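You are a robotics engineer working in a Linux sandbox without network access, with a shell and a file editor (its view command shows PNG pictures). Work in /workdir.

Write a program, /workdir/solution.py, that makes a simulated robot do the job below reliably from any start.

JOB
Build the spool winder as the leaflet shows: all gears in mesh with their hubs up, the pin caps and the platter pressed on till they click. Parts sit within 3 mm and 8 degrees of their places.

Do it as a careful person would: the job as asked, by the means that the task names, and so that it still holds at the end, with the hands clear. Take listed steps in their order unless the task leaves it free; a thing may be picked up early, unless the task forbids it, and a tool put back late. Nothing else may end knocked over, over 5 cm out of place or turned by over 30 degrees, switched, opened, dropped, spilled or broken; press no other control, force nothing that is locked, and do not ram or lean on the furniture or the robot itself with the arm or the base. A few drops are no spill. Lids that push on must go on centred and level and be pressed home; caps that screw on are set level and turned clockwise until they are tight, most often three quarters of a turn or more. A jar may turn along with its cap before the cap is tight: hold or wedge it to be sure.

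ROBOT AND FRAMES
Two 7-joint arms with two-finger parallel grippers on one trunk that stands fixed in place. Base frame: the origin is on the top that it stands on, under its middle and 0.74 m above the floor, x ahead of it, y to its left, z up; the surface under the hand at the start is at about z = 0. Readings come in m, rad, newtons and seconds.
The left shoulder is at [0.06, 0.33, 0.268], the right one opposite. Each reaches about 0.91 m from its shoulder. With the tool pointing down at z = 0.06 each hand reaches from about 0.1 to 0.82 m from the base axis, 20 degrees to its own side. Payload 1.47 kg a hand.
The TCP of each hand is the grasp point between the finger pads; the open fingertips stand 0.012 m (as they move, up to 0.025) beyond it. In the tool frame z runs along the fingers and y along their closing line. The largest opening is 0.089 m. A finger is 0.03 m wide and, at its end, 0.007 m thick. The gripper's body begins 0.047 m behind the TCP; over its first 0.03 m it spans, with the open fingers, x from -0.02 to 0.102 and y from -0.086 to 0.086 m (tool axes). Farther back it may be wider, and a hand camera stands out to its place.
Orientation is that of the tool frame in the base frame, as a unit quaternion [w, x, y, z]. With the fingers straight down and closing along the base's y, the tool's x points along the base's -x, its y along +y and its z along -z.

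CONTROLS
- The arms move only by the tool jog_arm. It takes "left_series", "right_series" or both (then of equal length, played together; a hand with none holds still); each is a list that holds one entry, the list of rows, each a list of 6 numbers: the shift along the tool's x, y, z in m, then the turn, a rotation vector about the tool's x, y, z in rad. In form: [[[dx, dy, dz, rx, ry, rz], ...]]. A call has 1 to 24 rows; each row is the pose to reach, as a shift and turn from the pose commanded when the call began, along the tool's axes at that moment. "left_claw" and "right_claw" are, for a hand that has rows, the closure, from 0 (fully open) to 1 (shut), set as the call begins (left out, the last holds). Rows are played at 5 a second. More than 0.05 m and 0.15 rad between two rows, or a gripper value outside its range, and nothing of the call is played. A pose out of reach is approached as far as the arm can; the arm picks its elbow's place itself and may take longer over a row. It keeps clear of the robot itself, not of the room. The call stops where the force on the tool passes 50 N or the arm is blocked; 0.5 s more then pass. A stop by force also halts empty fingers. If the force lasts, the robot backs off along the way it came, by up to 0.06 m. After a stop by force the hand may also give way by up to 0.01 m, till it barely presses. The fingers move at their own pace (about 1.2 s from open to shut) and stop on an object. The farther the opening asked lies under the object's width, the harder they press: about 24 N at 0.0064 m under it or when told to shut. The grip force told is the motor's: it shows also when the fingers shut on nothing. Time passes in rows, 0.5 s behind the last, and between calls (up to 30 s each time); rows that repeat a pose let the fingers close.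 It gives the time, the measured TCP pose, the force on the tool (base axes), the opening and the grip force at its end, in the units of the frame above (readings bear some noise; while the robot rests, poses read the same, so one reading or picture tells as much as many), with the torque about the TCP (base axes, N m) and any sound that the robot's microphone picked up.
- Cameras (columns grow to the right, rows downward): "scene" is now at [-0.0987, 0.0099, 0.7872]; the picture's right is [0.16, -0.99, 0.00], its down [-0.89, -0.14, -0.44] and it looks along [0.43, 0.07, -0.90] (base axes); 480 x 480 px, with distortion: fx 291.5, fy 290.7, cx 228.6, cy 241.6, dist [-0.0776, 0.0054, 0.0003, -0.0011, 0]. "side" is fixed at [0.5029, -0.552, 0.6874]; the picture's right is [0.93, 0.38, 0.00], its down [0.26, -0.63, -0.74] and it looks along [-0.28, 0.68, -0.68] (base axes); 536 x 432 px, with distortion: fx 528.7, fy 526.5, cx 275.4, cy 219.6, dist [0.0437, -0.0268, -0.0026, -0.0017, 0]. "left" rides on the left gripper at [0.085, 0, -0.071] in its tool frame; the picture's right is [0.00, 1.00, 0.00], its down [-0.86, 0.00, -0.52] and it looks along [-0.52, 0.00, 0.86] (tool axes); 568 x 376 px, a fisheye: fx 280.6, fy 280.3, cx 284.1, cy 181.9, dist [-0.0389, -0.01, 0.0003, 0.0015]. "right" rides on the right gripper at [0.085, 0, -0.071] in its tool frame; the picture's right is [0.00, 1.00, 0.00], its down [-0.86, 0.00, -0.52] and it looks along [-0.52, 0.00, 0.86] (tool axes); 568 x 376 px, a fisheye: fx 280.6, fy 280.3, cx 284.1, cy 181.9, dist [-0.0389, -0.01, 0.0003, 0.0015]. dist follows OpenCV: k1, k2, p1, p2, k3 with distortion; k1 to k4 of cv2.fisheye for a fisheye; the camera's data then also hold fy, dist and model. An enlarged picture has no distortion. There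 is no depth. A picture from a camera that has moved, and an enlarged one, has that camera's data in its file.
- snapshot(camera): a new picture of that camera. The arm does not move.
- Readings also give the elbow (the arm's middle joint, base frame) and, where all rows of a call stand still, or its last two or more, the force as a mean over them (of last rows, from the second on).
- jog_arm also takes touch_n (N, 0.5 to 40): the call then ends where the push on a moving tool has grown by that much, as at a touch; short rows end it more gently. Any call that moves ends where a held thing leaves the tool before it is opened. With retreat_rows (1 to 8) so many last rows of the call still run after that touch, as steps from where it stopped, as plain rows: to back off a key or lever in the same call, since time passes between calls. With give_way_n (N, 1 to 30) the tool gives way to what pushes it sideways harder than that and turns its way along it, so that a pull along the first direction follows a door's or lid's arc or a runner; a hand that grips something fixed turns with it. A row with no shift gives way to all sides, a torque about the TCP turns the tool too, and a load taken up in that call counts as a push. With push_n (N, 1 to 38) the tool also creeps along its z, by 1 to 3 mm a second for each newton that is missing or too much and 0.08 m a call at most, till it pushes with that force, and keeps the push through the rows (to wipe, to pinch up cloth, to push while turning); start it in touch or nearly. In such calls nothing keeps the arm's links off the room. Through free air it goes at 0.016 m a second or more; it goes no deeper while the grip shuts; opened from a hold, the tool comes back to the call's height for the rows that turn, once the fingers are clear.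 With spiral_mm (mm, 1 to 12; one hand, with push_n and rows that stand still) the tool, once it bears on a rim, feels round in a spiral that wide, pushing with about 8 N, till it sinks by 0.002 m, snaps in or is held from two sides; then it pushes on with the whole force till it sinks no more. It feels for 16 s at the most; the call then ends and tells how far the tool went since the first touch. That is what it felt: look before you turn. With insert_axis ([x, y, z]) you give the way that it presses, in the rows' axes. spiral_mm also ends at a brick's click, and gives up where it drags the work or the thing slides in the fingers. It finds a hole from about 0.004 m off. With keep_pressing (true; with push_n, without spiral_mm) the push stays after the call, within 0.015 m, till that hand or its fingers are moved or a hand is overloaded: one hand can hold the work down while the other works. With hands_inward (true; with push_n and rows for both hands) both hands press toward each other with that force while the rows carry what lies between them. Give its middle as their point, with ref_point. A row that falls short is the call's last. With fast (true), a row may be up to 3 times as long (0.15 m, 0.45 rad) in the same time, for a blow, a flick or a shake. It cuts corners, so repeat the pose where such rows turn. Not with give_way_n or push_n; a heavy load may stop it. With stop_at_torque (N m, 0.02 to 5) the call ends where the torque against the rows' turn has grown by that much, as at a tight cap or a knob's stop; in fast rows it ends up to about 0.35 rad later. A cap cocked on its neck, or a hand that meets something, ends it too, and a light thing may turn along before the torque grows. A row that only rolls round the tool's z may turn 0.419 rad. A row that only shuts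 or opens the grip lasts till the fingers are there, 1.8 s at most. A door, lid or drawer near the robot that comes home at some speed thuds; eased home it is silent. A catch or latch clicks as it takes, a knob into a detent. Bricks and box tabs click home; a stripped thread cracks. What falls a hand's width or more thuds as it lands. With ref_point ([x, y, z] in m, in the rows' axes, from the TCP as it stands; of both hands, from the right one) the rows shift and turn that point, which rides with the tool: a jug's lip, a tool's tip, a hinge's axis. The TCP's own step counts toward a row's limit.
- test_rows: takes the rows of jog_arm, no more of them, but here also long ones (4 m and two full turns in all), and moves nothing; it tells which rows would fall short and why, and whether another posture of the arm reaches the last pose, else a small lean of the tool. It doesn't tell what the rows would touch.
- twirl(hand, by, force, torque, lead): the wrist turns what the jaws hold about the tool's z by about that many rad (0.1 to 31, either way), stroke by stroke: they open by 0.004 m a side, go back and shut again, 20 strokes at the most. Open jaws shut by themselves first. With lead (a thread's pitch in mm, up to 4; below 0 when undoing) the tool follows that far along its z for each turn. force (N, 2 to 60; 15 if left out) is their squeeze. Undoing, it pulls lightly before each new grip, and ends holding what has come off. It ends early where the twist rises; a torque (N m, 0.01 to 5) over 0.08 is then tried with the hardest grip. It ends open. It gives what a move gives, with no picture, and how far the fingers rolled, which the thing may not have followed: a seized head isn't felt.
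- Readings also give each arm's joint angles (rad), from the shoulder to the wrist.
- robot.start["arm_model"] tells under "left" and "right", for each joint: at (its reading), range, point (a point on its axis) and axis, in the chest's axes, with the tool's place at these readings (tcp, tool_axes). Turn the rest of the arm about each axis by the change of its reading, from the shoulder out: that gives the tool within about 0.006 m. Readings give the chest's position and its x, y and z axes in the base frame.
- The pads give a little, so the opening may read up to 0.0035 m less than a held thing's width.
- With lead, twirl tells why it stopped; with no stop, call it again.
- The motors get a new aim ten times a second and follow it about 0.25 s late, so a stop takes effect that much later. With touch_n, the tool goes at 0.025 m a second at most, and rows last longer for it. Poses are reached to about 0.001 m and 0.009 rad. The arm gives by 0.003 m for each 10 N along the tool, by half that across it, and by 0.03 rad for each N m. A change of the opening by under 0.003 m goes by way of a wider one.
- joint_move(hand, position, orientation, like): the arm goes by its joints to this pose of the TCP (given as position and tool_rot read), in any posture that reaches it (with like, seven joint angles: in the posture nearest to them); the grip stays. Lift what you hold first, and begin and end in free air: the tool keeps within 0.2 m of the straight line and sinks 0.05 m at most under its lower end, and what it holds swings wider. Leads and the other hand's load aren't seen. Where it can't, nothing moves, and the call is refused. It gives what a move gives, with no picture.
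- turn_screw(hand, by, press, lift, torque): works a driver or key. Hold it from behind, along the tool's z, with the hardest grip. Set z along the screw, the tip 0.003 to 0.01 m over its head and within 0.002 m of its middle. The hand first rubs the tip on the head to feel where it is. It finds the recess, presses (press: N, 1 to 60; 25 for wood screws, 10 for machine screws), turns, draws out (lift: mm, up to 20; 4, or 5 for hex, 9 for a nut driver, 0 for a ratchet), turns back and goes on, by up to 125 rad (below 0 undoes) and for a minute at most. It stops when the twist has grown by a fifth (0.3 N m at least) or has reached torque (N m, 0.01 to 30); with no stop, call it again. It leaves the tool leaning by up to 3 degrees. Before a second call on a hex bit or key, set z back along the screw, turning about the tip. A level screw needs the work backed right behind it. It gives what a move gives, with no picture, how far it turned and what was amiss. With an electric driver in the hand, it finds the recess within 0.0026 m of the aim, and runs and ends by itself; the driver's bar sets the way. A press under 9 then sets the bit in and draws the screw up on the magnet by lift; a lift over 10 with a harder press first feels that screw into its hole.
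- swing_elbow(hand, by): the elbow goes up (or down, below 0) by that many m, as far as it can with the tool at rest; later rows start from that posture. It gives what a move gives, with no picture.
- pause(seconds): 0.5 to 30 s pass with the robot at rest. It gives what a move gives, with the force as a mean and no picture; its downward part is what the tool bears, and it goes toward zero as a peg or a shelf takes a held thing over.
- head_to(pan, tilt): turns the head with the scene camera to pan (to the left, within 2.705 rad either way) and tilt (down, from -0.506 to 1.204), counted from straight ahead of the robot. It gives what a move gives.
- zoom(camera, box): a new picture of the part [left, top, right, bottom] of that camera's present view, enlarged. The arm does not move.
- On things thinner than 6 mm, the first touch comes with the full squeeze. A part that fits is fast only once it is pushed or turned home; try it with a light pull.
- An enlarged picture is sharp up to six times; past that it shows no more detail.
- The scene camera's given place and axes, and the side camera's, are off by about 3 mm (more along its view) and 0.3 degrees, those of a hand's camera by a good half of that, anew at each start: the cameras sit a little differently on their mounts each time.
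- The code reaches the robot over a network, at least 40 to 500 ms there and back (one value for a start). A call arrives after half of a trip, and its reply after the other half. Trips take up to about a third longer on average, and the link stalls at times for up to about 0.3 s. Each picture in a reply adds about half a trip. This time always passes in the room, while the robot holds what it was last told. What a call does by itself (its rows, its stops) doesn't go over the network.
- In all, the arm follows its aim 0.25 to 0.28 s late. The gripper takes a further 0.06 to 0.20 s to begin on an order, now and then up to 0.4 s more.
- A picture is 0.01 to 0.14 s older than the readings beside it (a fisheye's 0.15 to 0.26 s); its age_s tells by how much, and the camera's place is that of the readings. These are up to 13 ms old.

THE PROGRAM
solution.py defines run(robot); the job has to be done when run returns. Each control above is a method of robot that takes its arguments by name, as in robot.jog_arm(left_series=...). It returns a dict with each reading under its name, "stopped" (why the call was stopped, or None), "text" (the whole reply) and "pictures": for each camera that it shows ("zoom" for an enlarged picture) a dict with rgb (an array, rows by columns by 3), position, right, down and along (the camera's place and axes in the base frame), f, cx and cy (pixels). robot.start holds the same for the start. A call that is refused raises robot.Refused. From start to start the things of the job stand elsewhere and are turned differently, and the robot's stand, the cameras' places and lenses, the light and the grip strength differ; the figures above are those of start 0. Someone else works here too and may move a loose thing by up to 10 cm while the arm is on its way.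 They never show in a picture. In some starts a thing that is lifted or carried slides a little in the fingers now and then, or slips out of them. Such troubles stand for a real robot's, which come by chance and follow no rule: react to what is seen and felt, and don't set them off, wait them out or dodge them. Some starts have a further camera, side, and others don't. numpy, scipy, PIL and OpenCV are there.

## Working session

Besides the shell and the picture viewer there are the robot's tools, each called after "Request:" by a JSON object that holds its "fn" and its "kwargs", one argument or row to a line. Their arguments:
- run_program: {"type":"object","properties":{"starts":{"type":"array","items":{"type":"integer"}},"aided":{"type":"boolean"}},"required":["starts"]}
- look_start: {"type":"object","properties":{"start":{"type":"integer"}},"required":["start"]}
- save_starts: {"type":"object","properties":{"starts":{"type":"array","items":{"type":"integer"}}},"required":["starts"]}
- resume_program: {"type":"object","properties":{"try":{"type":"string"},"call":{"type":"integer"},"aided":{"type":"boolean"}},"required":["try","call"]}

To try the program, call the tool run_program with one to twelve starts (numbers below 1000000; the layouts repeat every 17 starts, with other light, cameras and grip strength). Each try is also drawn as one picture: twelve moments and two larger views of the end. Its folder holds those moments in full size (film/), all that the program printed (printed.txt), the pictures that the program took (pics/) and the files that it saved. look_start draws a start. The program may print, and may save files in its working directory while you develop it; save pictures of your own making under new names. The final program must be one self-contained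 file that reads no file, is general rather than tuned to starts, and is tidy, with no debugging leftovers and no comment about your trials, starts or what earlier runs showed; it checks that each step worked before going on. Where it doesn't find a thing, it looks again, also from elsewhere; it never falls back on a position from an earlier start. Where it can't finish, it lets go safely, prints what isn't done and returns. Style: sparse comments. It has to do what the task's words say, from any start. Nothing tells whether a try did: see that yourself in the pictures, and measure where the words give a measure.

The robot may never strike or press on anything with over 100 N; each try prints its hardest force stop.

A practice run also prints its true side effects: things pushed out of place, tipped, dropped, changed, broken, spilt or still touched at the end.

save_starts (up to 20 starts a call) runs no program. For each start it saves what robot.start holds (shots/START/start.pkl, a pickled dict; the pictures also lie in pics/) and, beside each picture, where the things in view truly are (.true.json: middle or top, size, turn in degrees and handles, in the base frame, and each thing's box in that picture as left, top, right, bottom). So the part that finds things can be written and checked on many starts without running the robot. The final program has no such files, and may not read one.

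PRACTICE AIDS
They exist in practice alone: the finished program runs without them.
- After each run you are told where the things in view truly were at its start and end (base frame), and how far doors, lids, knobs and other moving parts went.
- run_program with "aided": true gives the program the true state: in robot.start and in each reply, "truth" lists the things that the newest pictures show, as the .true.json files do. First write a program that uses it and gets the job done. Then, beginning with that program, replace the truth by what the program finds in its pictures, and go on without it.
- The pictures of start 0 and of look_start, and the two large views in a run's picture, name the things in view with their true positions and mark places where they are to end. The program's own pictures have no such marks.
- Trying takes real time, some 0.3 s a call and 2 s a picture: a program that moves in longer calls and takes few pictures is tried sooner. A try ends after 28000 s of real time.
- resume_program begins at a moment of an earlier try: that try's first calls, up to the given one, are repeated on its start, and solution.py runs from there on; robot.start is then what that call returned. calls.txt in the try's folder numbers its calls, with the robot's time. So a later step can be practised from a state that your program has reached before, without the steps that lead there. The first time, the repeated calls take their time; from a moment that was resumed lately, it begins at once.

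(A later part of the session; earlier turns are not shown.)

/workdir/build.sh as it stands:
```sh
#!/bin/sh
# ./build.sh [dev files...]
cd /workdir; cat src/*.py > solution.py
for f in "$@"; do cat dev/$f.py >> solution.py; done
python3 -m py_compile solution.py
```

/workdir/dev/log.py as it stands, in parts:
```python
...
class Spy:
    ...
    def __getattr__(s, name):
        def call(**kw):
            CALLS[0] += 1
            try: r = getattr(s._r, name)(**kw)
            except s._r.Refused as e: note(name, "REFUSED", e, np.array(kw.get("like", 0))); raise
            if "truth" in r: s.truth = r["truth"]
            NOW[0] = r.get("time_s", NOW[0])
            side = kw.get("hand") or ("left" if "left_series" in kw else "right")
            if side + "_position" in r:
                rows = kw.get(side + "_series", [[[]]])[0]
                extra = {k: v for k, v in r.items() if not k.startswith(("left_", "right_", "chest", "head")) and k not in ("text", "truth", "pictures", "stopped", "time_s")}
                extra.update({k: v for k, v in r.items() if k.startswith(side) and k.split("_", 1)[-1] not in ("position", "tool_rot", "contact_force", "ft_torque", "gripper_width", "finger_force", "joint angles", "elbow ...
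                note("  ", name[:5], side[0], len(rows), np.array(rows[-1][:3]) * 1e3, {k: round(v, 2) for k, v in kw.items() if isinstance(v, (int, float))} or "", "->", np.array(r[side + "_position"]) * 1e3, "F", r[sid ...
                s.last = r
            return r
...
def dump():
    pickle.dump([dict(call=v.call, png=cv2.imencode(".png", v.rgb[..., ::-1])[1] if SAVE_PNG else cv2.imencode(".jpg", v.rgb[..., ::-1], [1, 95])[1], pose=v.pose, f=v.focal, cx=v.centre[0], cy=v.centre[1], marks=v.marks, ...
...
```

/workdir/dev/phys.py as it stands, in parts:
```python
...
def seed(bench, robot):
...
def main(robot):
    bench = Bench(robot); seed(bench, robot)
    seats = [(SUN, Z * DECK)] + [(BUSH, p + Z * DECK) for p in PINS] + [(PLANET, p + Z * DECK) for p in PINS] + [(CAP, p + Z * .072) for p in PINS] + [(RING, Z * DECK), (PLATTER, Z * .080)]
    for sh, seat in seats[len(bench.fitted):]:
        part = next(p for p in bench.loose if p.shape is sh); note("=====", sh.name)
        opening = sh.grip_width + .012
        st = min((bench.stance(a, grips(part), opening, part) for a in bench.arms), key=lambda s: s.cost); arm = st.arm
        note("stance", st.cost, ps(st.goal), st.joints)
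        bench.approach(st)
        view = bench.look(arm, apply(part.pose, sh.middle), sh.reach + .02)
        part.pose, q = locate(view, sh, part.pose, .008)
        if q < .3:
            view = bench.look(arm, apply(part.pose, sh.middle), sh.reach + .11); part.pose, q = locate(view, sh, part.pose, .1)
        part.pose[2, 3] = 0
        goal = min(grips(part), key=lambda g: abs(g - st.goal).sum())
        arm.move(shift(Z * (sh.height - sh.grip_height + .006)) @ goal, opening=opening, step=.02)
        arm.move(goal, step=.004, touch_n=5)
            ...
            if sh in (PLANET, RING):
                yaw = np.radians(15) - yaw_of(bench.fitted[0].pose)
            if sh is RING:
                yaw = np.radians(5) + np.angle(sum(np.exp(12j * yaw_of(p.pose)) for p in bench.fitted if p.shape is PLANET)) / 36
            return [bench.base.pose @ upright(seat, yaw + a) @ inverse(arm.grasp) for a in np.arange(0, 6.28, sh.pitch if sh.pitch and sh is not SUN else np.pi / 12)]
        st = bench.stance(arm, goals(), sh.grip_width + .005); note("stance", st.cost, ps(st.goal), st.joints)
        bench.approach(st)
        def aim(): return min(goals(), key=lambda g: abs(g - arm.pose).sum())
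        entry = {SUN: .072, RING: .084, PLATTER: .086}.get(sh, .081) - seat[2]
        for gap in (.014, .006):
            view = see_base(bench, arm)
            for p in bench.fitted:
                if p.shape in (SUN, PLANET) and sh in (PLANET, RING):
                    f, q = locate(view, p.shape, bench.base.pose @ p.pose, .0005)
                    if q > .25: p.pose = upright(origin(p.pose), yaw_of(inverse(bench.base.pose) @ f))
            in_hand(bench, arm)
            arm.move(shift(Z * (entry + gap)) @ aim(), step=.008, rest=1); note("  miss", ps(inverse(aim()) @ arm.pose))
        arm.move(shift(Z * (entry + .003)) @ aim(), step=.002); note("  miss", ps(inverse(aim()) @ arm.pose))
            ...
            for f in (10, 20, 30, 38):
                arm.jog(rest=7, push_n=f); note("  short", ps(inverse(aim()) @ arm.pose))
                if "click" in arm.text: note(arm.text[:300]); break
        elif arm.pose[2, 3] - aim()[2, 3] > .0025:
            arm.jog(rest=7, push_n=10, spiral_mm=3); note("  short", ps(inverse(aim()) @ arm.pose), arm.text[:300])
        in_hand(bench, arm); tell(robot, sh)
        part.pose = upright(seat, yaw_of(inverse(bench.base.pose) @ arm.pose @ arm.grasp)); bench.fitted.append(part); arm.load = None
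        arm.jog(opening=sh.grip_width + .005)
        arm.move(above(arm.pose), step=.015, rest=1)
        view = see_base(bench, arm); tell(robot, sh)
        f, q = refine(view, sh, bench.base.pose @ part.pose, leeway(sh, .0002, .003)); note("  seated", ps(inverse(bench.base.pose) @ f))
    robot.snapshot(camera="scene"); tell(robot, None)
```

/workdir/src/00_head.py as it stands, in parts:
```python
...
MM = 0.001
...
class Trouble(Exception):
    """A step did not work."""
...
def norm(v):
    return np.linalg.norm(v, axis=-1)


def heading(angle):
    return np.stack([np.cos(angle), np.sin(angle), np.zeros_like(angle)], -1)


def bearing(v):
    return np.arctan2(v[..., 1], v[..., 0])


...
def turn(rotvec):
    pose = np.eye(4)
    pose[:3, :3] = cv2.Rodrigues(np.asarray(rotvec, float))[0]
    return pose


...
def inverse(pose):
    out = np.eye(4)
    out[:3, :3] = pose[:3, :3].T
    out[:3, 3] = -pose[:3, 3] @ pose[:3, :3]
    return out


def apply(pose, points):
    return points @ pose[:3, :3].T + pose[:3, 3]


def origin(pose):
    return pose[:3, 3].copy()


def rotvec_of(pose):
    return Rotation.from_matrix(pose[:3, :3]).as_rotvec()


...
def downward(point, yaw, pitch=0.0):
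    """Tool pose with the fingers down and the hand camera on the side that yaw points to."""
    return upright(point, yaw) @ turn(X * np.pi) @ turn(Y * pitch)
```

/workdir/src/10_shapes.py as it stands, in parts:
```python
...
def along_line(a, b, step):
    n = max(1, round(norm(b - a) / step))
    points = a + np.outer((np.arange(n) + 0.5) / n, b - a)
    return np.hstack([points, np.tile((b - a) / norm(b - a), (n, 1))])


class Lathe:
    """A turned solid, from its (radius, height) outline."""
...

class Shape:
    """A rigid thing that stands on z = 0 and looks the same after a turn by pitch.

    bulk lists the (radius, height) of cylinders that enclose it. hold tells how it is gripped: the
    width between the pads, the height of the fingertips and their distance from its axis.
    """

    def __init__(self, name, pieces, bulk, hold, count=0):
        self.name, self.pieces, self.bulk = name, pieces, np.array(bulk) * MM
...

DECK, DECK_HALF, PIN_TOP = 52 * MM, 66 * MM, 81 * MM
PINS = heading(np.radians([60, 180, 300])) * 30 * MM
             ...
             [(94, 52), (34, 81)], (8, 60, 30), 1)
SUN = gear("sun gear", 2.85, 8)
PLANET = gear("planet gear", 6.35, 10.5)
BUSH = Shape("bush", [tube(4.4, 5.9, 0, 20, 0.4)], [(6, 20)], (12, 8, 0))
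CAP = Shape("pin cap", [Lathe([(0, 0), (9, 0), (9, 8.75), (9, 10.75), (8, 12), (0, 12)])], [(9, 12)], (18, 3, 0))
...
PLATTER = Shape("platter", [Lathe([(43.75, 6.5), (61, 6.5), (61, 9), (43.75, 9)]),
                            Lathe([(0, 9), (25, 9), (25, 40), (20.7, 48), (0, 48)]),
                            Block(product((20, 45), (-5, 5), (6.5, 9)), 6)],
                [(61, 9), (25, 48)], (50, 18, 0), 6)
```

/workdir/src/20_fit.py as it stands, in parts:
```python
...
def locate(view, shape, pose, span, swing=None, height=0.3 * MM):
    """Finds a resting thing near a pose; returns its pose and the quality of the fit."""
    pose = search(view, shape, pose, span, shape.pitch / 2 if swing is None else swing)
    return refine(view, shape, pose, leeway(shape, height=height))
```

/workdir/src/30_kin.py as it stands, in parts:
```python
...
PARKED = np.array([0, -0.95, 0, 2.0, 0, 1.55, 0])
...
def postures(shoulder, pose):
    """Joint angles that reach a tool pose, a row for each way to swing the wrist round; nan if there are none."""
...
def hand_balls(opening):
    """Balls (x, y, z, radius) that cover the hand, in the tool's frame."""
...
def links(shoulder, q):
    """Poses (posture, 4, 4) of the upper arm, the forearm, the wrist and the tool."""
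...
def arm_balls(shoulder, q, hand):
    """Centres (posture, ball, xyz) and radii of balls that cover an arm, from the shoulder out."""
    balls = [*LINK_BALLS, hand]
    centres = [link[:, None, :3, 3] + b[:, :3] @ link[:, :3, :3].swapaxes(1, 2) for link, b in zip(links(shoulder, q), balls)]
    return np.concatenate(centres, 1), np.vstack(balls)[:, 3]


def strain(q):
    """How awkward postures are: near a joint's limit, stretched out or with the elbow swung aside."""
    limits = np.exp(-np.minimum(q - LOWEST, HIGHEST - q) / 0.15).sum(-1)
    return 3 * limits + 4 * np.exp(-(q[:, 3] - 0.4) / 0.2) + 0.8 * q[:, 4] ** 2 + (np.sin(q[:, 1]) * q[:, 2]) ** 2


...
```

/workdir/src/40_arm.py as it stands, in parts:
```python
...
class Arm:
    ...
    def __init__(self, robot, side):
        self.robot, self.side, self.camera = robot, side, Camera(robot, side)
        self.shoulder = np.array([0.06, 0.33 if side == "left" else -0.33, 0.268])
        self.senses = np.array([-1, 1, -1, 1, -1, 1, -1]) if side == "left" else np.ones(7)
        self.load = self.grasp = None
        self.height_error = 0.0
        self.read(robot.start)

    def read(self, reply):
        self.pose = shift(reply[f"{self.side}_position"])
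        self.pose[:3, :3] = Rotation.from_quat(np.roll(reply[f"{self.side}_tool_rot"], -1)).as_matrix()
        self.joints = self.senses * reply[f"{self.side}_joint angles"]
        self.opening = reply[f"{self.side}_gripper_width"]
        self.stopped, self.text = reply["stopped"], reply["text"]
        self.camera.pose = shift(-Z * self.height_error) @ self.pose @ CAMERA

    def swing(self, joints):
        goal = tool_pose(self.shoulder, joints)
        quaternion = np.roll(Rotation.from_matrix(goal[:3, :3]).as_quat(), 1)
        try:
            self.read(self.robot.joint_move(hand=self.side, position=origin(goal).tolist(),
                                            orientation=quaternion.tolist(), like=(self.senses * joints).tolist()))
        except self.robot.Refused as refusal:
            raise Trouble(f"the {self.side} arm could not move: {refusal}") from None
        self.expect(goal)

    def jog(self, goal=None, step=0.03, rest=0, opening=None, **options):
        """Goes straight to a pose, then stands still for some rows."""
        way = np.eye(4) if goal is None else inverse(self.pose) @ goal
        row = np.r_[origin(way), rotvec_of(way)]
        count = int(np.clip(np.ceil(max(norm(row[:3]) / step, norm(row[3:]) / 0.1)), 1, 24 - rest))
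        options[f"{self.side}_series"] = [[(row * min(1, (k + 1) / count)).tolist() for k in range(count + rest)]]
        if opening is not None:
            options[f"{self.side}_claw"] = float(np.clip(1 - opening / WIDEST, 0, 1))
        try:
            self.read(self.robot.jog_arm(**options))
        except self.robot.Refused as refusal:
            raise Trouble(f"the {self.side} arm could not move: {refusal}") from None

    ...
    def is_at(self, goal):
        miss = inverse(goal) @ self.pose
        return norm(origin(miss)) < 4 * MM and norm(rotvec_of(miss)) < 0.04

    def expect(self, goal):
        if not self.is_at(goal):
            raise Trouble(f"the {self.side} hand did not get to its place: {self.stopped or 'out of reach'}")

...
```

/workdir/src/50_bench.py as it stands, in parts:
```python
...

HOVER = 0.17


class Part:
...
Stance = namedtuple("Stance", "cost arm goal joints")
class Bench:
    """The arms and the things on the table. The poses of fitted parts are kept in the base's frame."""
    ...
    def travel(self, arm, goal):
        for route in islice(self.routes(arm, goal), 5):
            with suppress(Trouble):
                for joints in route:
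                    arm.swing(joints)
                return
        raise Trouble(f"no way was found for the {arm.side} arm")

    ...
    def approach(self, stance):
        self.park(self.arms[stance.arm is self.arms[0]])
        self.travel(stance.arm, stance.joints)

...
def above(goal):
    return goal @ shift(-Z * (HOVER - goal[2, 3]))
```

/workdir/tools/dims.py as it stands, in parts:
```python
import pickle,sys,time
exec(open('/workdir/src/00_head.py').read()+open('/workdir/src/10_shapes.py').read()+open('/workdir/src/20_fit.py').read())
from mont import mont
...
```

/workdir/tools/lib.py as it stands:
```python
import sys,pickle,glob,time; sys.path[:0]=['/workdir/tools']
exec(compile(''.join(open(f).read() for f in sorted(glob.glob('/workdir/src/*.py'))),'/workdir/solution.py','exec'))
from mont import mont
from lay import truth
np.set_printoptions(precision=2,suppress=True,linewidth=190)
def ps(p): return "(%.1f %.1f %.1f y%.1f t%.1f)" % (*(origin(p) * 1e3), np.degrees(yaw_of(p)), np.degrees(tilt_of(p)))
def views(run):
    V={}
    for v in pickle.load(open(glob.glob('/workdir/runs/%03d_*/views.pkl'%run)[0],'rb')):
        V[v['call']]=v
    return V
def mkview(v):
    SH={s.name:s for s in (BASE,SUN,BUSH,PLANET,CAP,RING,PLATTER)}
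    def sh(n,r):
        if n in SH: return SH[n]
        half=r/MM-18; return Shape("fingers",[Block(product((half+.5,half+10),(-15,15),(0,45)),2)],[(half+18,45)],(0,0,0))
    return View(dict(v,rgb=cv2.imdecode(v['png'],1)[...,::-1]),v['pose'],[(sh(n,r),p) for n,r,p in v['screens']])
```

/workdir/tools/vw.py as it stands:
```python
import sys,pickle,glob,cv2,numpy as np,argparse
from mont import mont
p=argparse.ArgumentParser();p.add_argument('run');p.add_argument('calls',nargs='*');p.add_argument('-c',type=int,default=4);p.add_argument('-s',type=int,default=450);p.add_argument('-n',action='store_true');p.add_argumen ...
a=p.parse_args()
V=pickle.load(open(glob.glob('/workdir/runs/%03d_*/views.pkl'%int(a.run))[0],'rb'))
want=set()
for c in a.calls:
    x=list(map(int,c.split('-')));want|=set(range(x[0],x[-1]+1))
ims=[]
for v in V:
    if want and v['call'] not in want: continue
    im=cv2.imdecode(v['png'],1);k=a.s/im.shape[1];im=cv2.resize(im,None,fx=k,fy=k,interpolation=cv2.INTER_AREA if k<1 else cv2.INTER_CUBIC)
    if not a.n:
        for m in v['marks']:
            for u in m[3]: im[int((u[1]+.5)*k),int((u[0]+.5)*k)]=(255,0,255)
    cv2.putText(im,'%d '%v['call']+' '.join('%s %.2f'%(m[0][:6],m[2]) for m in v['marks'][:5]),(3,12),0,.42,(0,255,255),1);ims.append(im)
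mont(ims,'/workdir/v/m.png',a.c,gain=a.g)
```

```bash
cd /workdir; python3 - <<'E'
s=open('src/10_shapes.py').read()
s=s.replace('''class Shape:''','''class Slab:
    """A square block with a rounded rim, which shows a sharp edge only where it turns from the eye."""

    def __init__(self, half, height, rounding):
        self.core, self.rounding = np.array([half - rounding, 0, height - rounding]), rounding

    def edges(self, eye, step):
        found = []
        for side in (turn(Z * k * np.pi / 2) for k in range(4)):
            sight = self.core - apply(inverse(side), eye)
            if sight[0] > -self.rounding:
                middle = self.core + self.rounding * np.cross(sight, Y) / norm(sight[::2])
                found.append(along_line(*apply(side, middle + np.outer((-1, 1), Y * self.core[0])), step))
        return np.vstack(found)

    def contains(self, points):
        return (abs(points) < self.core[[0, 0, 2]] + self.rounding / 2).all(1)


class Shape:''')
a=s.index('DECK, DECK_HALF'); b=s.index('SUN = gear')
s=s[:a]+'''DECK, DECK_HALF, PIN_TOP = 54 * MM, 66 * MM, 81 * MM
PINS = heading(np.radians([60, 180, 300])) * 30 * MM

BASE = Shape("base", [Slab(DECK_HALF, DECK, 2 * MM), Lathe([(0, 54), (2.5, 54), (2.5, 70.6), (1.5, 72), (0, 72)]),
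                      *[Lathe([(0, 54), (4, 54), (4, 79), (2.7, 81), (0, 81)], pin) for pin in PINS]],
             [(94, 54), (34, 81)], (8, 60, 30), 1)
'''+s[b:]
s=s.replace("[(6, 20)], (12, 8, 0))","[(6, 20)], (12, 10, 0))")
open('src/10_shapes.py','w').write(s)
s=open('src/40_arm.py').read()
s=s.replace('''        self.read(robot.start)
''','''        self.read(robot.start)
        self.aim = self.pose
''')
s=s.replace('''            raise Trouble(f"the {self.side} arm could not move: {refusal}") from None
        self.expect(goal)

    def jog''','''            raise Trouble(f"the {self.side} arm could not move: {refusal}") from None
        self.aim = goal if self.is_at(goal) else self.pose
        self.expect(goal)

    def jog''')
s=s.replace('''        way = np.eye(4) if goal is None else inverse(self.pose) @ goal
''','''        goal = self.aim if goal is None else goal
        way = inverse(self.aim) @ goal
''')
s=s.replace('''from None

    def move''','''from None
        self.aim = goal if self.is_at(goal) and not self.stopped and "push_n" not in options else self.pose

    def move''')
open('src/40_arm.py','w').write(s)
s=open('dev/log.py').read()
s=s.replace('''if k.startswith(side) and k.split''','''if k.startswith(side) and "joints allow" not in k and "mean" not in k and k.split''')
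open('dev/log.py','w').write(s)
E
cat > dev/t.py <<'E'

def main(robot):
    bench = Bench(robot); seed(bench, robot)
    def go(arm, q):
        q = np.array(q, float)
        try: arm.swing(q)
        except Trouble as e: print(e)
        print(arm.side[0], q, "OK" if abs(arm.joints - q).max() < .05 else arm.joints)
    L, R = bench.arms
    go(R, PARKED)
    go(L, [0, -.3, 0, 1.9, 0, 1.55, -2.5])
    go(L, [0, -.3, 0, 1.9, 0, 1.55, 0])
    for q2 in (-.5, -.7, -.95, -1.2): go(L, [0, q2, 0, 2, 0, 1.55, 0])
    go(L, [-1.2, -.5, 0, 2.5, 0, 1.14, 2.5])
    go(L, [0, -.5, 0, 2.5, 0, 1.14, -2.5])
    go(L, PARKED)
    go(L, [-1.2, -.5, 0, 2.5, 0, 1.14, 2.5])
    go(L, PARKED)
    go(R, [1, 0.3, 0, 1.8, 0, 1.04, -2.5])
    go(R, [.5, 0.3, 0, 1.8, 0, 1.04, 2.5])
    go(R, PARKED)
    print(R.text)
    R.jog(rest=1); print({k: v for k, v in robot.last.items() if k not in ("truth", "text", "pictures")})
E
./build.sh log phys t
```

```text
(no output)
```

Request:
{"fn": "run_program", "kwargs": {
  "starts": [9],
  "aided": true
}}

```text
start 9: the program ran to its end; ended at 61 s after 16 calls; force stops 0; side effects: none; picture: runs/008_start9/film.png
truly, at the start (base frame, m): winder base middle [0.351, 0.144, 0.041], turned -100.0 degrees; sun gear middle [0.329, 0.286, 0.01], turned 77.0 degrees; bronze bush middle [0.504, 0.136, 0.01], turned 106.0 degrees; planet gear middle [0.347, -0.103, 0.01], turned -34.0 degrees; bronze bush middle [0.311, 0.006, 0.01], turned 67.0 degrees; planet gear middle [0.143, 0.201, 0.01], turned 45.0 degrees; bronze bush middle [0.428, -0.105, 0.01], turned 71.0 degrees; planet gear middle [0.27, -0.135, 0.01], turned 18.0 degrees; ring gear middle [0.21, 0.382, 0.017], turned -68.0 degrees; pin cap middle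 [0.232, 0.043, 0.006], turned 99.0 degrees; pin cap middle [0.255, -0.043, 0.006], turned -173.0 degrees; pin cap middle [0.169, 0.116, 0.006], turned 84.0 degrees; spool platter middle [0.384, 0.41, 0.024], turned 149.0 degrees; spool winder leaflet middle [0.646, 0.161, 0.133], turned -91.0 degrees; radio module middle [0.403, -0.282, 0.019], turned -96.0 degrees
truly, at the end (base frame, m): winder base middle [0.351, 0.144, 0.041], turned -100.0 degrees; sun gear middle [0.329, 0.286, 0.01], turned 77.0 degrees; bronze bush middle [0.504, 0.136, 0.01], turned 106.0 degrees; planet gear middle [0.347, -0.103, 0.01], turned -34.0 degrees; bronze bush middle [0.311, 0.006, 0.01], turned 67.0 degrees; planet gear middle [0.143, 0.201, 0.01], turned 45.0 degrees; bronze bush middle [0.428, -0.105, 0.01], turned 71.0 degrees; planet gear middle [0.27, -0.135, 0.01], turned 18.0 degrees; ring gear middle [0.21, 0.382, 0.017], turned -68.0 degrees; pin cap middle [0.232, 0.043, 0.006], turned 99.0 degrees; pin cap middle [0.255, -0.043, 0.006], turned -173.0 degrees; pin cap middle [0.169, 0.116, 0.006], turned 84.0 degrees; spool platter middle [0.384, 0.41, 0.024], turned 149.0 degrees
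95  0.    2.    0.    1.55  0.  ] [ 0.9  -0.51 -0.3   1.5   2.7  -1.64 -2.68]
the left hand did not get to its place: stopped (left hand): the arm was blocked (forearm on something outside); the commanded pose is now the measured one
l [-1.2  -0.5   0.    2.5   0.    1.14  2.5 ] [-0.58 -0.83 -0.04  2.43  0.66  0.72 -0.02]
l [ 0.   -0.95  0.    2.    0.    1.55  0.  ] OK
r [ 1.    0.3   0.    1.8   0.    1.04 -2.5 ] [ 0.94  0.3   0.07  1.8  -0.02  1.04 -2.48]
r [0.5  0.3  0.   1.8  0.   1.04 2.5 ] OK
r [ 0.   -0.95  0.    2.    0.    1.55  0.  ] OK
time_s: 59.6
left_position: [0.3032, 0.3302, 0.5467]
left_tool_rot: [0.001, 0.964, 0.0, 0.267]
left_contact_force: [-0.7, -0.5, -1.1]
left_ft_torque: [0.0, 0.02, 0.0]
left_gripper_width: 0.0888
left_finger_force: 0.0
left_joint angles: [0.003, -0.949, -0.002, 1.998, 0.0, 1.55, 0.002]
left_elbow: [-0.1482, 0.3286, 0.4796]
right_position: [0.3027, -0.33, 0.5457]
right_tool_rot: [0.0, 0.964, -0.001, 0.267]
right_contact_force: [0.4, 0.4, 0.0]
right_ft_torque: [0.01, -0.02, 0.01]
right_gripper_width: 0.0887
right_finger_force: 0.0
right_joint angles: [0.002, -0.953, 0.0, 2.004, -0.002, 1.55, 0.003]
right_elbow: [-0.148, -0.3287, 0.4817]
chest position: [0.0001, -0.0, 0.268]
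chest axes: [[1.0, -0.0001, 0.0], [0.0001, 1.0, 0.0], [0.0, 0.0, 1.0]]
head pan, tilt: [0.274, 1.059]
hardest press of base, trunk or arm so far: 31 N
stops so far: 1
{'stopped': None, 'time_s': 60.8, 'left_position': [0.3032, 0.3302, 0.5467], 'left_tool_rot': [0.001, 0.964, 0.0, 0.267], 'left_contact_force': [-0.2, 0.6, 0.3], 'left_mean force': [-0.2, 0.06, -0.1], 'left_ft_torque': [0.01, 0.0, -0.03], 'left_gripper_width': 0.0888, 'left_finger_force': 0.1, 'left_joint angles': [0.003, -0.949, -0.002, 1.998, 0.0, 1.55, 0.002], 'left_elbow': [-0.1482, 0.3286, 0.4796], 'right_position': [0.303, -0.3299, 0.5459], 'right_tool_rot': [0.0, 0.964, -0.002, 0.267], 'right_contact_force': [-0.1, -0.6, 0.3], 'right_mean force': [0.04, -0.2, 0.12], 'right_ft_torque': [0.02, -0.02, 0.01], 'right_gripper_width': 0.0887, 'right_finger_force': 0.0, 'right_joint angles': [0.002, -0.951, 0.0, 2.002, -0.002, 1.55, 0.005], 'right_elbow': [-0.148, -0.3287, 0.4817], "right joints allow a turn about the tool's z of": [4.363, -4.363], 'chest position': [0.0001, -0.0, 0.268], 'chest axes': [[1.0, 0.0, 0.0], [0.0, 1.0, 0.0], [0.0, 0.0, 1.0]], 'head pan, tilt': [0.274, 1.059], 'hardest press of base, trunk or arm so far': '31 N', 'stops so far': 1}
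calls 16 time 60.8 cpu 0
```

```bash
cd /workdir; head -16 runs/008*/printed.txt | cut -c1-200; cut -c1-150 runs/008*/log.txt
```

```text
r [ 0.   -0.95  0.    2.    0.    1.55  0.  ] [-0.92 -0.51  0.3   1.5  -2.69 -1.64  2.67]
l [ 0.   -0.3   0.    1.9   0.    1.55 -2.5 ] OK
l [ 0.   -0.3   0.    1.9   0.    1.55  0.  ] OK
l [ 0.   -0.5   0.    2.    0.    1.55  0.  ] OK
l [ 0.   -0.7   0.    2.    0.    1.55  0.  ] OK
l [ 0.   -0.95  0.    2.    0.    1.55  0.  ] OK
l [ 0.   -1.2   0.    2.    0.    1.55  0.  ] OK
l [-1.2  -0.5   0.    2.5   0.    1.14  2.5 ] OK
l [ 0.   -0.5   0.    2.5   0.    1.14 -2.5 ] OK
l [ 0.   -0.95  0.    2.    0.    1.55  0.  ] [ 0.9  -0.51 -0.3   1.5   2.7  -1.64 -2.68]
the left hand did not get to its place: stopped (left hand): the arm was blocked (forearm on something outside); the commanded pose is now the measured one
l [-1.2  -0.5   0.    2.5   0.    1.14  2.5 ] [-0.58 -0.83 -0.04  2.43  0.66  0.72 -0.02]
l [ 0.   -0.95  0.    2.    0.    1.55  0.  ] OK
r [ 1.    0.3   0.    1.8   0.    1.04 -2.5 ] [ 0.94  0.3   0.07  1.8  -0.02  1.04 -2.48]
r [0.5  0.3  0.   1.8  0.   1.04 2.5 ] OK
r [ 0.   -0.95  0.    2.    0.    1.55  0.  ] OK
   1     8    joint r 1 []  -> [ 302.9 -330.3  546.2] F [-0.4, -1.3, 0.5] w 0.0887 0.0 q [-0.9 -0.5  0.3  1.5 -2.7 -1.6  2.7]  
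   2     9    joint l 1 []  -> [442.  330.  383.8] F [-0.4, 0.0, -0.5] w 0.0888 0.0 q [-0.  -0.3  0.   1.9  0.   1.6  2.5]  
   3    13    joint l 1 []  -> [442.  330.  382.9] F [-0.7, -0.1, -0.4] w 0.0888 0.1 q [ 0.  -0.3 -0.   1.9 -0.   1.5  0. ]  
   4    14    joint l 1 []  -> [399.6 329.5 412.3] F [0.1, -0.4, 0.2] w 0.0888 0.0 q [ 0.  -0.5  0.   2.   0.   1.6  0. ]  
   5    16    joint l 1 []  -> [364.2 329.8 477.4] F [0.4, 0.8, 0.2] w 0.0888 0.1 q [ 0.  -0.7  0.   2.   0.   1.6  0. ]  
   6    17    joint l 1 []  -> [302.5 329.7 547.4] F [0.1, -0.3, -0.2] w 0.0888 0.1 q [ 0.  -0.9  0.   2.  -0.   1.6  0. ]  
   7    18    joint l 1 []  -> [226.3 329.9 598.4] F [0.4, 0.4, -0.7] w 0.0888 0.0 q [ 0.  -1.2  0.   2.  -0.   1.6  0. ]  
   8    22    joint l 1 []  -> [177.5  26.8 231. ] F [0.0, 0.2, 0.0] w 0.0888 0.1 q [ 1.2 -0.5 -0.   2.5 -0.   1.1 -2.5]  
   9    29    joint l 1 []  -> [385.2 330.1 230.9] F [-0.1, -0.3, -0.6] w 0.0888 0.1 q [-0.  -0.5  0.   2.5  0.   1.1  2.5]  
  10    34    joint l 1 []  -> [302.6 330.3 546.1] F [0.1, 0.0, 0.6] w 0.0888 0.0 q [-0.9 -0.5  0.3  1.5 -2.7 -1.6  2.7]  
  11    40    joint l 1 []  -> [420.6 154.  484.3] F [-0.7, -0.1, 0.2] w 0.0888 0.0 q [ 0.6 -0.8  0.   2.4 -0.7  0.7  0. ] stopped (left hand): the ar
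  12    42    joint l 1 []  -> [303.2 330.2 546.7] F [0.6, -0.2, -0.4] w 0.0888 0.1 q [ 0.  -1.  -0.   2.  -0.   1.5  0. ]  {'hardest press of base, t
  13    49    joint r 1 []  -> [355.7 130.7 179.9] F [0.2, -1.1, -0.1] w 0.0887 0.0 q [ 0.9  0.3  0.1  1.8 -0.   1.  -2.5]  {'hardest press of base, t
  14    56    joint r 1 []  -> [540.4 -67.2 179.6] F [-0.6, -0.1, -0.4] w 0.0887 0.2 q [0.5 0.3 0.  1.8 0.  1.  2.5]  {'hardest press of base, trunk o
  15    60    joint r 1 []  -> [ 302.7 -330.   545.7] F [0.4, 0.4, 0.0] w 0.0887 0.0 q [ 0.  -1.   0.   2.  -0.   1.6  0. ]  {'hardest press of base, 
  16    61    jog_a r 2 [0. 0. 0.]  -> [ 303.  -329.9  545.9] F [-0.1, -0.6, 0.3] w 0.0887 0.0 q [ 0.  -1.   0.   2.  -0.   1.6  0. ]  {"right joints 
```

View /workdir/runs/008_start9/film.png

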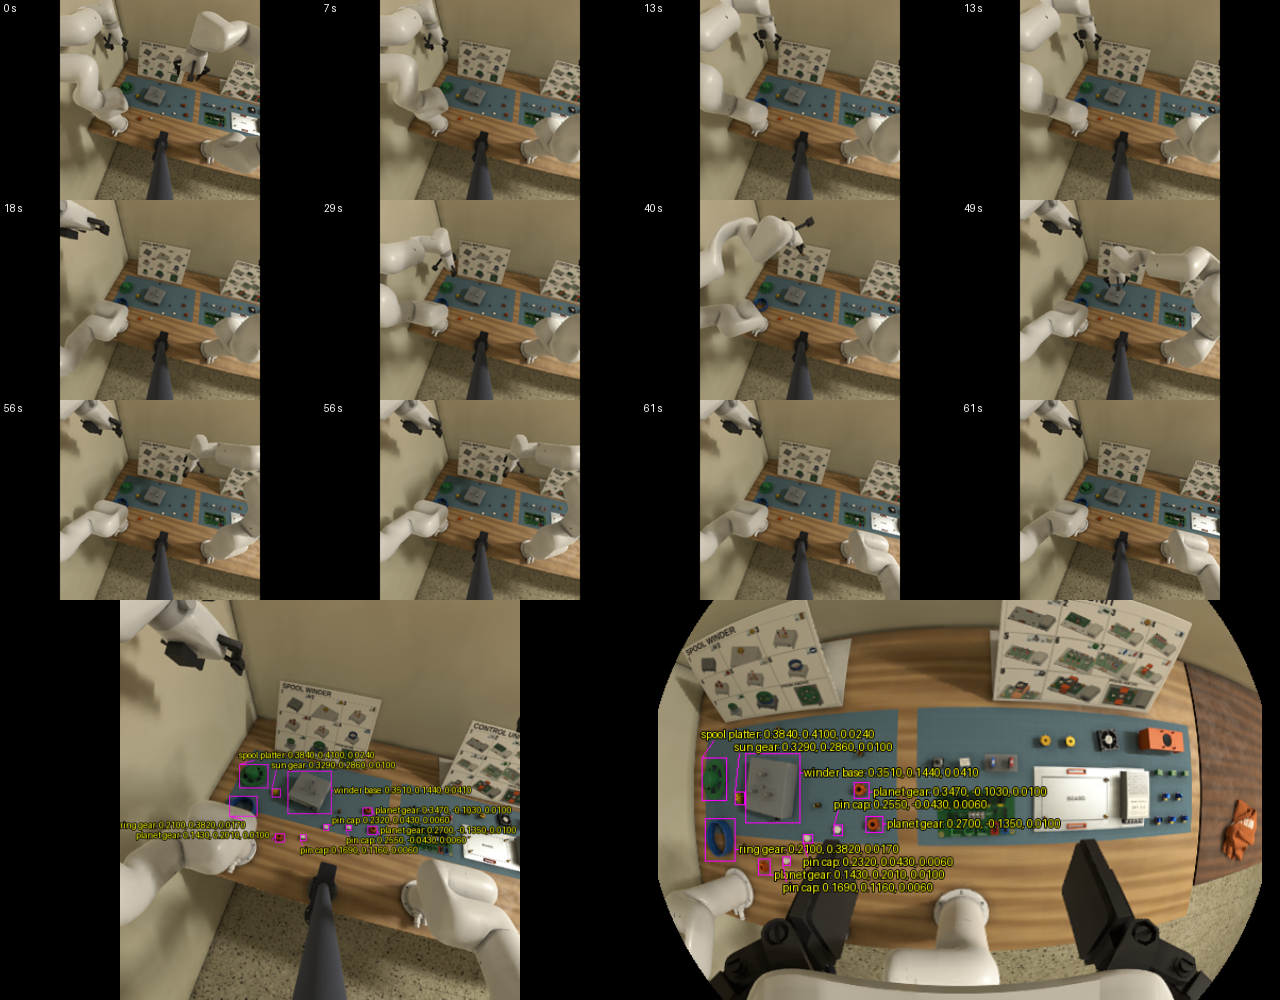

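```bash
cd /workdir
python3 - <<'E'
s=open('src/50_bench.py').read()
s=s.replace('''                for joints in route:
                    arm.swing(joints)
                return''','''                for corner in route:
                    legs = int(np.ceil((abs(corner - arm.joints) / LONGEST_LEG).max()))
                    for joints in np.linspace(arm.joints, corner, legs + 1)[1:]:
                        arm.swing(joints)
                return''')
s=s.replace("HOVER = 0.17\n","HOVER = 0.17\nLONGEST_LEG = np.array([0.9, 0.7, 0.9, 0.8, 0.8, 0.8, 1.3])  # longer joint moves may take another way\n")
open('src/50_bench.py','w').write(s)
s=open('src/40_arm.py').read()
s=s.replace('''        self.aim = goal if self.is_at(goal) else self.pose
        self.expect(goal)
''','''        self.aim = goal if self.is_at(goal) else self.pose
        self.expect(goal)
        if norm(np.diff(links(self.shoulder, np.array([joints, self.joints]))[..., 3], axis=1)).max() > 0.04:
            raise Trouble(f"the {self.side} arm took another posture")
''')
open('src/40_arm.py','w').write(s)
s=open('dev/phys.py').read()
s=s.replace("Z * .072) for p","Z * .074) for p").replace("Z * .080)","Z * .082)").replace("RING: .084, PLATTER: .086","RING: .086, PLATTER: .088").replace("above(arm.pose), step","above(arm.aim), step").replace("        bench.approach(st)","        assert st.cost < 1e3; bench.approach(st)")
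s=s.replace("for gap in (.014, .006):","for gap in (.008,):")
open('dev/phys.py','w').write(s)
E
cat > /tmp/e.py <<'E'
import sys; sys.path[:0]=['/workdir/tools']
from lib import *
c,r=arm_balls(np.array([.06,.33,.268]),np.array([[-0.58,-0.83,-0.04,2.43,0.66,0.72,-0.02]]),hand_balls(.089)); print((c[0,:9,1]+r[:9])*1e3)
V=views(7)
for c in (11,14,22,33,36,44,56):
    p,q=locate(mkview(V[c]),BASE,V[c]['marks'][0][1],.003,.02,.002); print(c,ps(p),q)
E
python3 /tmp/e.py; ./build.sh log phys
```

```text
[440.44 472.82 522.53 438.21 376.67 336.11 299.42 225.71 217.47]
11 (355.6 143.6 0.1 y170.6 t0.0) 0.6349262720379328
14 (355.8 143.9 0.6 y170.7 t0.0) 0.5852219967939987
22 (355.5 143.7 0.7 y170.7 t0.0) 0.6918287885464189
33 (356.5 144.2 1.3 y170.6 t0.0) 0.6571371841500544
36 (356.2 144.0 1.1 y170.6 t0.0) 0.6038785602847261
44 (356.2 144.4 1.3 y170.6 t0.0) 0.6582920119011229
56 (355.3 142.5 1.3 y170.6 t0.0) 0.7231773292857366
```

Request:
{"fn": "run_program", "kwargs": {
  "starts": [9],
  "aided": true
}}

```text
start 9: the program ran to its end; ended at 201 s after 107 calls; force stops 0; side effects: none; picture: runs/009_start9/film.png
truly, at the start (base frame, m): winder base middle [0.351, 0.144, 0.041], turned -100.0 degrees; sun gear middle [0.329, 0.286, 0.01], turned 77.0 degrees; bronze bush middle [0.504, 0.136, 0.01], turned 106.0 degrees; planet gear middle [0.347, -0.103, 0.01], turned -34.0 degrees; bronze bush middle [0.311, 0.006, 0.01], turned 67.0 degrees; planet gear middle [0.143, 0.201, 0.01], turned 45.0 degrees; bronze bush middle [0.428, -0.105, 0.01], turned 71.0 degrees; planet gear middle [0.27, -0.135, 0.01], turned 18.0 degrees; ring gear middle [0.21, 0.382, 0.017], turned -68.0 degrees; pin cap middle [0.232, 0.043, 0.006],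 turned 99.0 degrees; pin cap middle [0.255, -0.043, 0.006], turned -173.0 degrees; pin cap middle [0.169, 0.116, 0.006], turned 84.0 degrees; spool platter middle [0.384, 0.41, 0.024], turned 149.0 degrees; spool winder leaflet middle [0.646, 0.161, 0.133], turned -91.0 degrees; radio module middle [0.403, -0.282, 0.019], turned -96.0 degrees
truly, at the end (base frame, m): winder base middle [0.342, 0.143, 0.041], turned -101.0 degrees; sun gear middle [0.348, 0.142, 0.064], turned 78.0 degrees; bronze bush middle [0.327, 0.119, 0.064], turned 53.0 degrees; planet gear middle [0.327, 0.119, 0.064], turned 94.0 degrees; bronze bush middle [0.377, 0.136, 0.064], turned -162.0 degrees; planet gear middle [0.143, 0.201, 0.01], turned 45.0 degrees; bronze bush middle [0.338, 0.17, 0.064], turned 43.0 degrees; planet gear middle [0.27, -0.135, 0.01], turned 18.0 degrees; ring gear middle [0.21, 0.382, 0.017], turned -68.0 degrees; pin cap middle [0.232, 0.043, 0.006], turned 99.0 degrees; pin cap middle [0.255, -0.043, 0.006], turned -173.0 degrees; pin cap middle [0.169, 0.116, 0.006], turned 84.0 degrees; spool platter middle [0.384, 0.41, 0.024], turned 149.0 degrees; spool winder leaflet middle [0.646, 0.161, 0.133], turned -91.0 degrees; radio module middle [0.403, -0.282, 0.019], turned -96.0 degrees
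Traceback (most recent call last):
  File "solution.py", line 748, in run
    try: (globals().get("main") or _run)(Spy(robot))
         ~~~~~~~~~~~~~~~~~~~~~~~~~~~~~~~^^^^^^^^^^^^
  File "solution.py", line 794, in main
    assert st.cost < 1e3; bench.approach(st)
                          ~~~~~~~~~~~~~~^^^^
  File "solution.py", line 693, in approach
    self.travel(stance.arm, stance.joints)
    ~~~~~~~~~~~^^^^^^^^^^^^^^^^^^^^^^^^^^^
  File "solution.py", line 685, in travel
    raise Trouble(f"no way was found for the {arm.side} arm")
<run_path>.Trouble: no way was found for the right arm
calls 107 time 200.9 cpu 10
```

```bash
cd /workdir; grep -E "miss|short|seated|=====|stance|TRUE winder|fit base|stopped" runs/009*/log.txt | cut -c1-210 ; tail -8 runs/009*/log.txt | cut -c1-250; grep REFUSED runs/009*/log.txt | head
```

```text
   0     0 ===== sun gear
   0     0 stance 2.177341676251825 (329.0 286.0 34.5 y105.0 t180.0) [ 1.16  0.79 -0.    1.06  0.    1.29 -0.67]
  11    19 stance 5.20082029633797 (355.1 144.9 88.7 y107.9 t179.9) [ 1.01  0.35  0.    1.76 -0.    1.04 -0.87]
  13    22    fit base (355.5 143.7 1.2 y170.7 t0.0) q0.64
  15    26   miss (0.0 -1.5 -25.1 y-0.1 t0.1)
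  16    27   miss (1.3 -0.1 -20.6 y-0.1 t0.1)
  17    29    jog_a r 13 [ 0.    0.06 25.  ] {'touch_n': 4} -> [355.  145.9 106.5] F [-0.1, 0.1, 0.2] w 0.0161 27.3 q [ 1.   0.4  0.   1.8 -0.   0.9 -0.9] stopped in row 5 (right hand): the force on the tool ch
  17    29   short (0.4 0.2 -16.6 y-0.1 t0.1)
  18    34    jog_a r 8 [0. 0. 0.] {'push_n': 10, 'spiral_mm': 3} -> [356.  143.4  88.6] F [-0.8, 0.4, 0.1] w 0.0161 27.6 q [ 1.   0.5  0.   1.8 -0.   0.8 -0.9] stopped in row 8 (right hand): it sank and bears 
  18    34   short (-2.3 0.4 1.3 y-0.1 t0.2) time_s: 33.6
  19    34    TRUE winder base [0.351, 0.143, 0.041] -100.0 0 [0.0, 0.081]
  22    38    fit base (355.3 143.1 1.1 y170.7 t0.0) q0.68
  22    38    TRUE winder base [0.351, 0.143, 0.041] -100.0 0 [0.0, 0.081]
  22    38   seated (-0.1 -0.0 53.9 y-179.0 t0.0)
  22    38 ===== bush
  22    38 stance 0.9261576961657816 (504.0 136.0 33.5 y120.0 t180.0) [ 0.81  0.66 -0.    1.28  0.    1.2  -1.28]
  29    49 stance 7.427444582207585 (336.4 120.1 88.9 y49.6 t179.8) [ 1.03  0.25 -0.01  1.91  0.    0.99  0.16]
  32    53    fit base (356.0 143.1 1.4 y170.6 t0.0) q0.66
  34    57   miss (1.2 -0.4 -34.5 y-0.2 t0.2)
  35    58   miss (1.2 -0.4 -29.4 y-0.2 t0.2)
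  36    60    jog_a r 17 [-0.18 -0.05 34.  ] {'touch_n': 4} -> [337.5 120.8 113.6] F [-0.3, 0.2, 0.6] w 0.0116 28.0 q [ 1.   0.3 -0.   2.   0.   0.8  0.1] stopped in row 5 (right hand): the force on the tool ch
  36    60   short (0.5 -0.0 -24.3 y-0.2 t0.2)
  37    73    jog_a r 8 [0. 0. 0.] {'push_n': 10, 'spiral_mm': 3} -> [334.8 118.5  86.8] F [2.7, -0.3, 0.2] w 0.0116 27.8 q [ 1.   0.4 -0.   2.   0.   0.8  0.1] stopped in row 8 (right hand): it sank and bears 
  37    73   short (-3.1 -0.6 2.5 y-0.2 t0.5) time_s: 72.9
  38    73    TRUE winder base [0.35, 0.142, 0.041] -101.0 0 [0.0, 0.081]
  41    77    fit base (354.5 142.6 1.0 y169.5 t0.0) q0.65
  41    77    TRUE winder base [0.35, 0.142, 0.041] -101.0 0 [0.0, 0.081]
  41    77   seated (15.1 26.0 55.4 y135.2 t0.0)
  41    77 ===== bush
  41    77 stance 0.8820784244242024 (311.0 6.0 33.5 y30.0 t180.0) [ 0.93 -0.09  0.    2.32  0.    0.91  0.41]
  48    88 stance 8.815555421840106 (384.2 137.2 88.6 y162.3 t179.9) [ 0.96  0.38  0.    1.72 -0.    1.05 -1.87]
  51    93    fit base (353.6 141.8 0.9 y169.5 t0.0) q0.74
  53    97   miss (0.3 -0.1 -35.1 y0.3 t0.0)
  54    98   miss (0.2 -0.2 -30.3 y0.3 t0.0)
  55   103    jog_a r 17 [-0.09 -0.04 34.  ] {'touch_n': 4} -> [384.3 136.2  88. ] F [-0.8, 0.1, 1.0] w 0.0118 27.7 q [ 0.9  0.5  0.1  1.8 -0.   0.8 -1.8] stopped in row 17 (right hand): the force on the tool c
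  55   103   short (-0.7 0.4 0.4 y0.3 t0.0)
  56   103    TRUE winder base [0.35, 0.142, 0.041] -101.0 0 [0.0, 0.081]
  59   107    fit base (353.7 141.8 1.2 y169.5 t0.0) q0.76
  59   107    TRUE winder base [0.35, 0.142, 0.041] -101.0 0 [0.0, 0.081]
  59   107   seated (-30.0 -0.1 55.0 y-60.3 t0.0)
  59   107 ===== bush
  59   107 stance 0.6962852299071327 (428.0 -105.0 33.5 y135.0 t180.0) [ 0.55 -0.06 -0.    2.28  0.    0.92 -1.81]
  66   120 stance 7.345373533086639 (343.1 170.8 89.2 y113.6 t179.8) [ 1.06  0.4  -0.    1.69  0.    1.05 -0.93]
  68   122    fit base (354.5 142.4 1.3 y169.5 t0.0) q0.74
  70   126   miss (0.1 1.1 -34.8 y0.1 t0.2)
  71   128   miss (0.3 1.0 -31.2 y0.1 t0.3)
  72   130    jog_a r 17 [-0.14 -0.16 34.  ] {'touch_n': 4} -> [344.3 171.9 112.9] F [0.1, -0.1, 0.6] w 0.0118 27.8 q [ 1.   0.5  0.   1.8 -0.   0.9 -0.9] stopped in row 6 (right hand): the force on the tool ch
  72   130   short (0.3 0.6 -23.6 y0.1 t0.3)
  73   143    jog_a r 8 [0. 0. 0.] {'push_n': 10, 'spiral_mm': 3} -> [344.6 171.6  86.7] F [1.0, 0.3, 0.2] w 0.0118 27.7 q [ 1.   0.5  0.1  1.8 -0.   0.8 -0.9] stopped in row 8 (right hand): it sank and bears a
  73   143   short (-0.2 0.6 2.6 y-0.4 t0.4) time_s: 143.4
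  74   143    TRUE winder base [0.35, 0.142, 0.041] -101.0 0 [0.0, 0.081]
  77   148    fit base (354.5 142.4 0.9 y169.3 t0.0) q0.78
  77   148    TRUE winder base [0.35, 0.142, 0.041] -101.0 0 [0.0, 0.081]
  77   148   seated (15.0 -26.0 54.1 y150.4 t0.0)
  77   148 ===== planet gear
  77   148 stance 0.6525903719183378 (347.0 -103.0 34.4 y90.0 t180.0) [ 0.67 -0.27  0.    2.5   0.    0.91 -0.9 ]
  85   162 stance 6.927895854624517 (334.0 119.0 89.6 y-142.2 t179.9) [ 0.04  0.49  1.13  1.88 -0.5   1.09 -2.43]
  88   167    fit base (354.3 141.1 0.7 y169.1 t0.0) q0.64
  90   171   miss (-0.2 -0.7 -35.0 y0.3 t0.0)
  91   173   miss (-0.0 -1.5 -30.1 y0.3 t0.0)
  92   175    jog_a r 17 [-0.11  0.05 34.  ] {'touch_n': 4} -> [333.7 118.  108. ] F [-0.9, 0.7, 0.2] w 0.0209 27.9 q [ 0.1  0.6  1.   1.9 -0.6  1.  -2.4] stopped in row 8 (right hand): the force on the tool ch
  92   175   short (-0.8 0.1 -18.7 y0.3 t0.0)
  93   185   short (5.3 5.6 1.0 y0.3 t0.3) time_s: 184.6
  94   185    TRUE winder base [0.342, 0.143, 0.041] -101.0 0 [0.0, 0.081]
  97   190    fit base (346.7 141.8 0.4 y168.9 t0.0) q0.51
  97   190    TRUE winder base [0.342, 0.143, 0.041] -101.0 0 [0.0, 0.081]
  97   190   seated (15.1 25.9 54.1 y-167.0 t0.0)
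  97   190 ===== planet gear
  97   190 stance 4.26154518749937 (143.0 201.0 34.4 y180.0 t180.0) [ 0.49  0.52  1.09  1.84 -0.51  1.1  -1.38]
    self.travel(stance.arm, stance.joints)
                          ~~~~~~~~~~~~~~^^^^
  File "solution.py", line 693, in approach
    self.travel(stance.arm, stance.joints)
    ~~~~~~~~~~~^^^^^^^^^^^^^^^^^^^^^^^^^^^
  File "solution.py", line 685, in travel
    raise Trouble(f"no way was found for the {arm.side} arm")
<run_path>.Trouble: no way was found for the right arm

  98   190 joint_move REFUSED it found no way there; nothing moved [ 0.49  0.52  1.09  1.84 -0.51  1.1  -1.38]
 100   193 joint_move REFUSED it found no way there; nothing moved [ 0.49  0.52  1.09  1.84 -0.51  1.1  -1.38]
 102   195 joint_move REFUSED it found no way there; nothing moved [ 0.49  0.52  1.09  1.84 -0.51  1.1  -1.38]
 104   197 joint_move REFUSED it found no way there; nothing moved [ 0.49  0.52  1.09  1.84 -0.51  1.1  -1.38]
 107   201 joint_move REFUSED it found no way there; nothing moved [ 0.49  0.52  1.09  1.84 -0.51  1.1  -1.38]
```

```bash
cd /workdir; cat > dev/t.py <<'E'

def main(robot):
    bench = Bench(robot); seed(bench, robot)
    L, R = bench.arms; out = []
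    def stand(arm, p):
        q = postures(arm.shoulder, downward(p, bearing(np.array(p) - arm.shoulder))); q = q[np.nanargmin(strain(q))]
        bench.approach(Stance(0, arm, None, q))
    def probe(arm, tag, centre, dirs, yaws, zs, far, near, pitch=0):
        for d in dirs:
            for y in yaws:
                for z in zs:
                    rs = np.linspace(far, near, 24)
                    P = [downward(np.array([*centre, z]) + heading(np.radians(d)) * r, np.radians(y), pitch) for r in rs]
                    rows = [np.r_[origin(w), rotvec_of(w)].tolist() for w in (inverse(arm.aim) @ p for p in P)]
                    t = robot.test_rows(**{arm.side + "_series": [rows]})["text"]
                    out.append((tag, arm.side, d, y, z, rs, P, t, arm.opening, pitch))
    stand(R, [.3, 0, .2]); R.jog(opening=.03)
    probe(R, "other", (.06, .33), (-90, -45, 0), range(-45, 226, 45), (.035, .17), .27, .085)
    probe(R, "mast", (0, 0), (0, -45, -90), range(-45, 226, 45), (.035, .17), .26, .03)
    probe(R, "mast", (0, 0), (0,), (0, 45), (.035,), .26, .03, -.6)
    stand(L, [.38, .3, .2]); L.jog(opening=.03)
    probe(L, "own", (.06, .33), (0,), range(-150, 151, 30), (.035, .1, .17), .3, .115)
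    pickle.dump(out, open("probe.pkl", "wb"))
E
./build.sh log phys t
```

```text
(no output)
```

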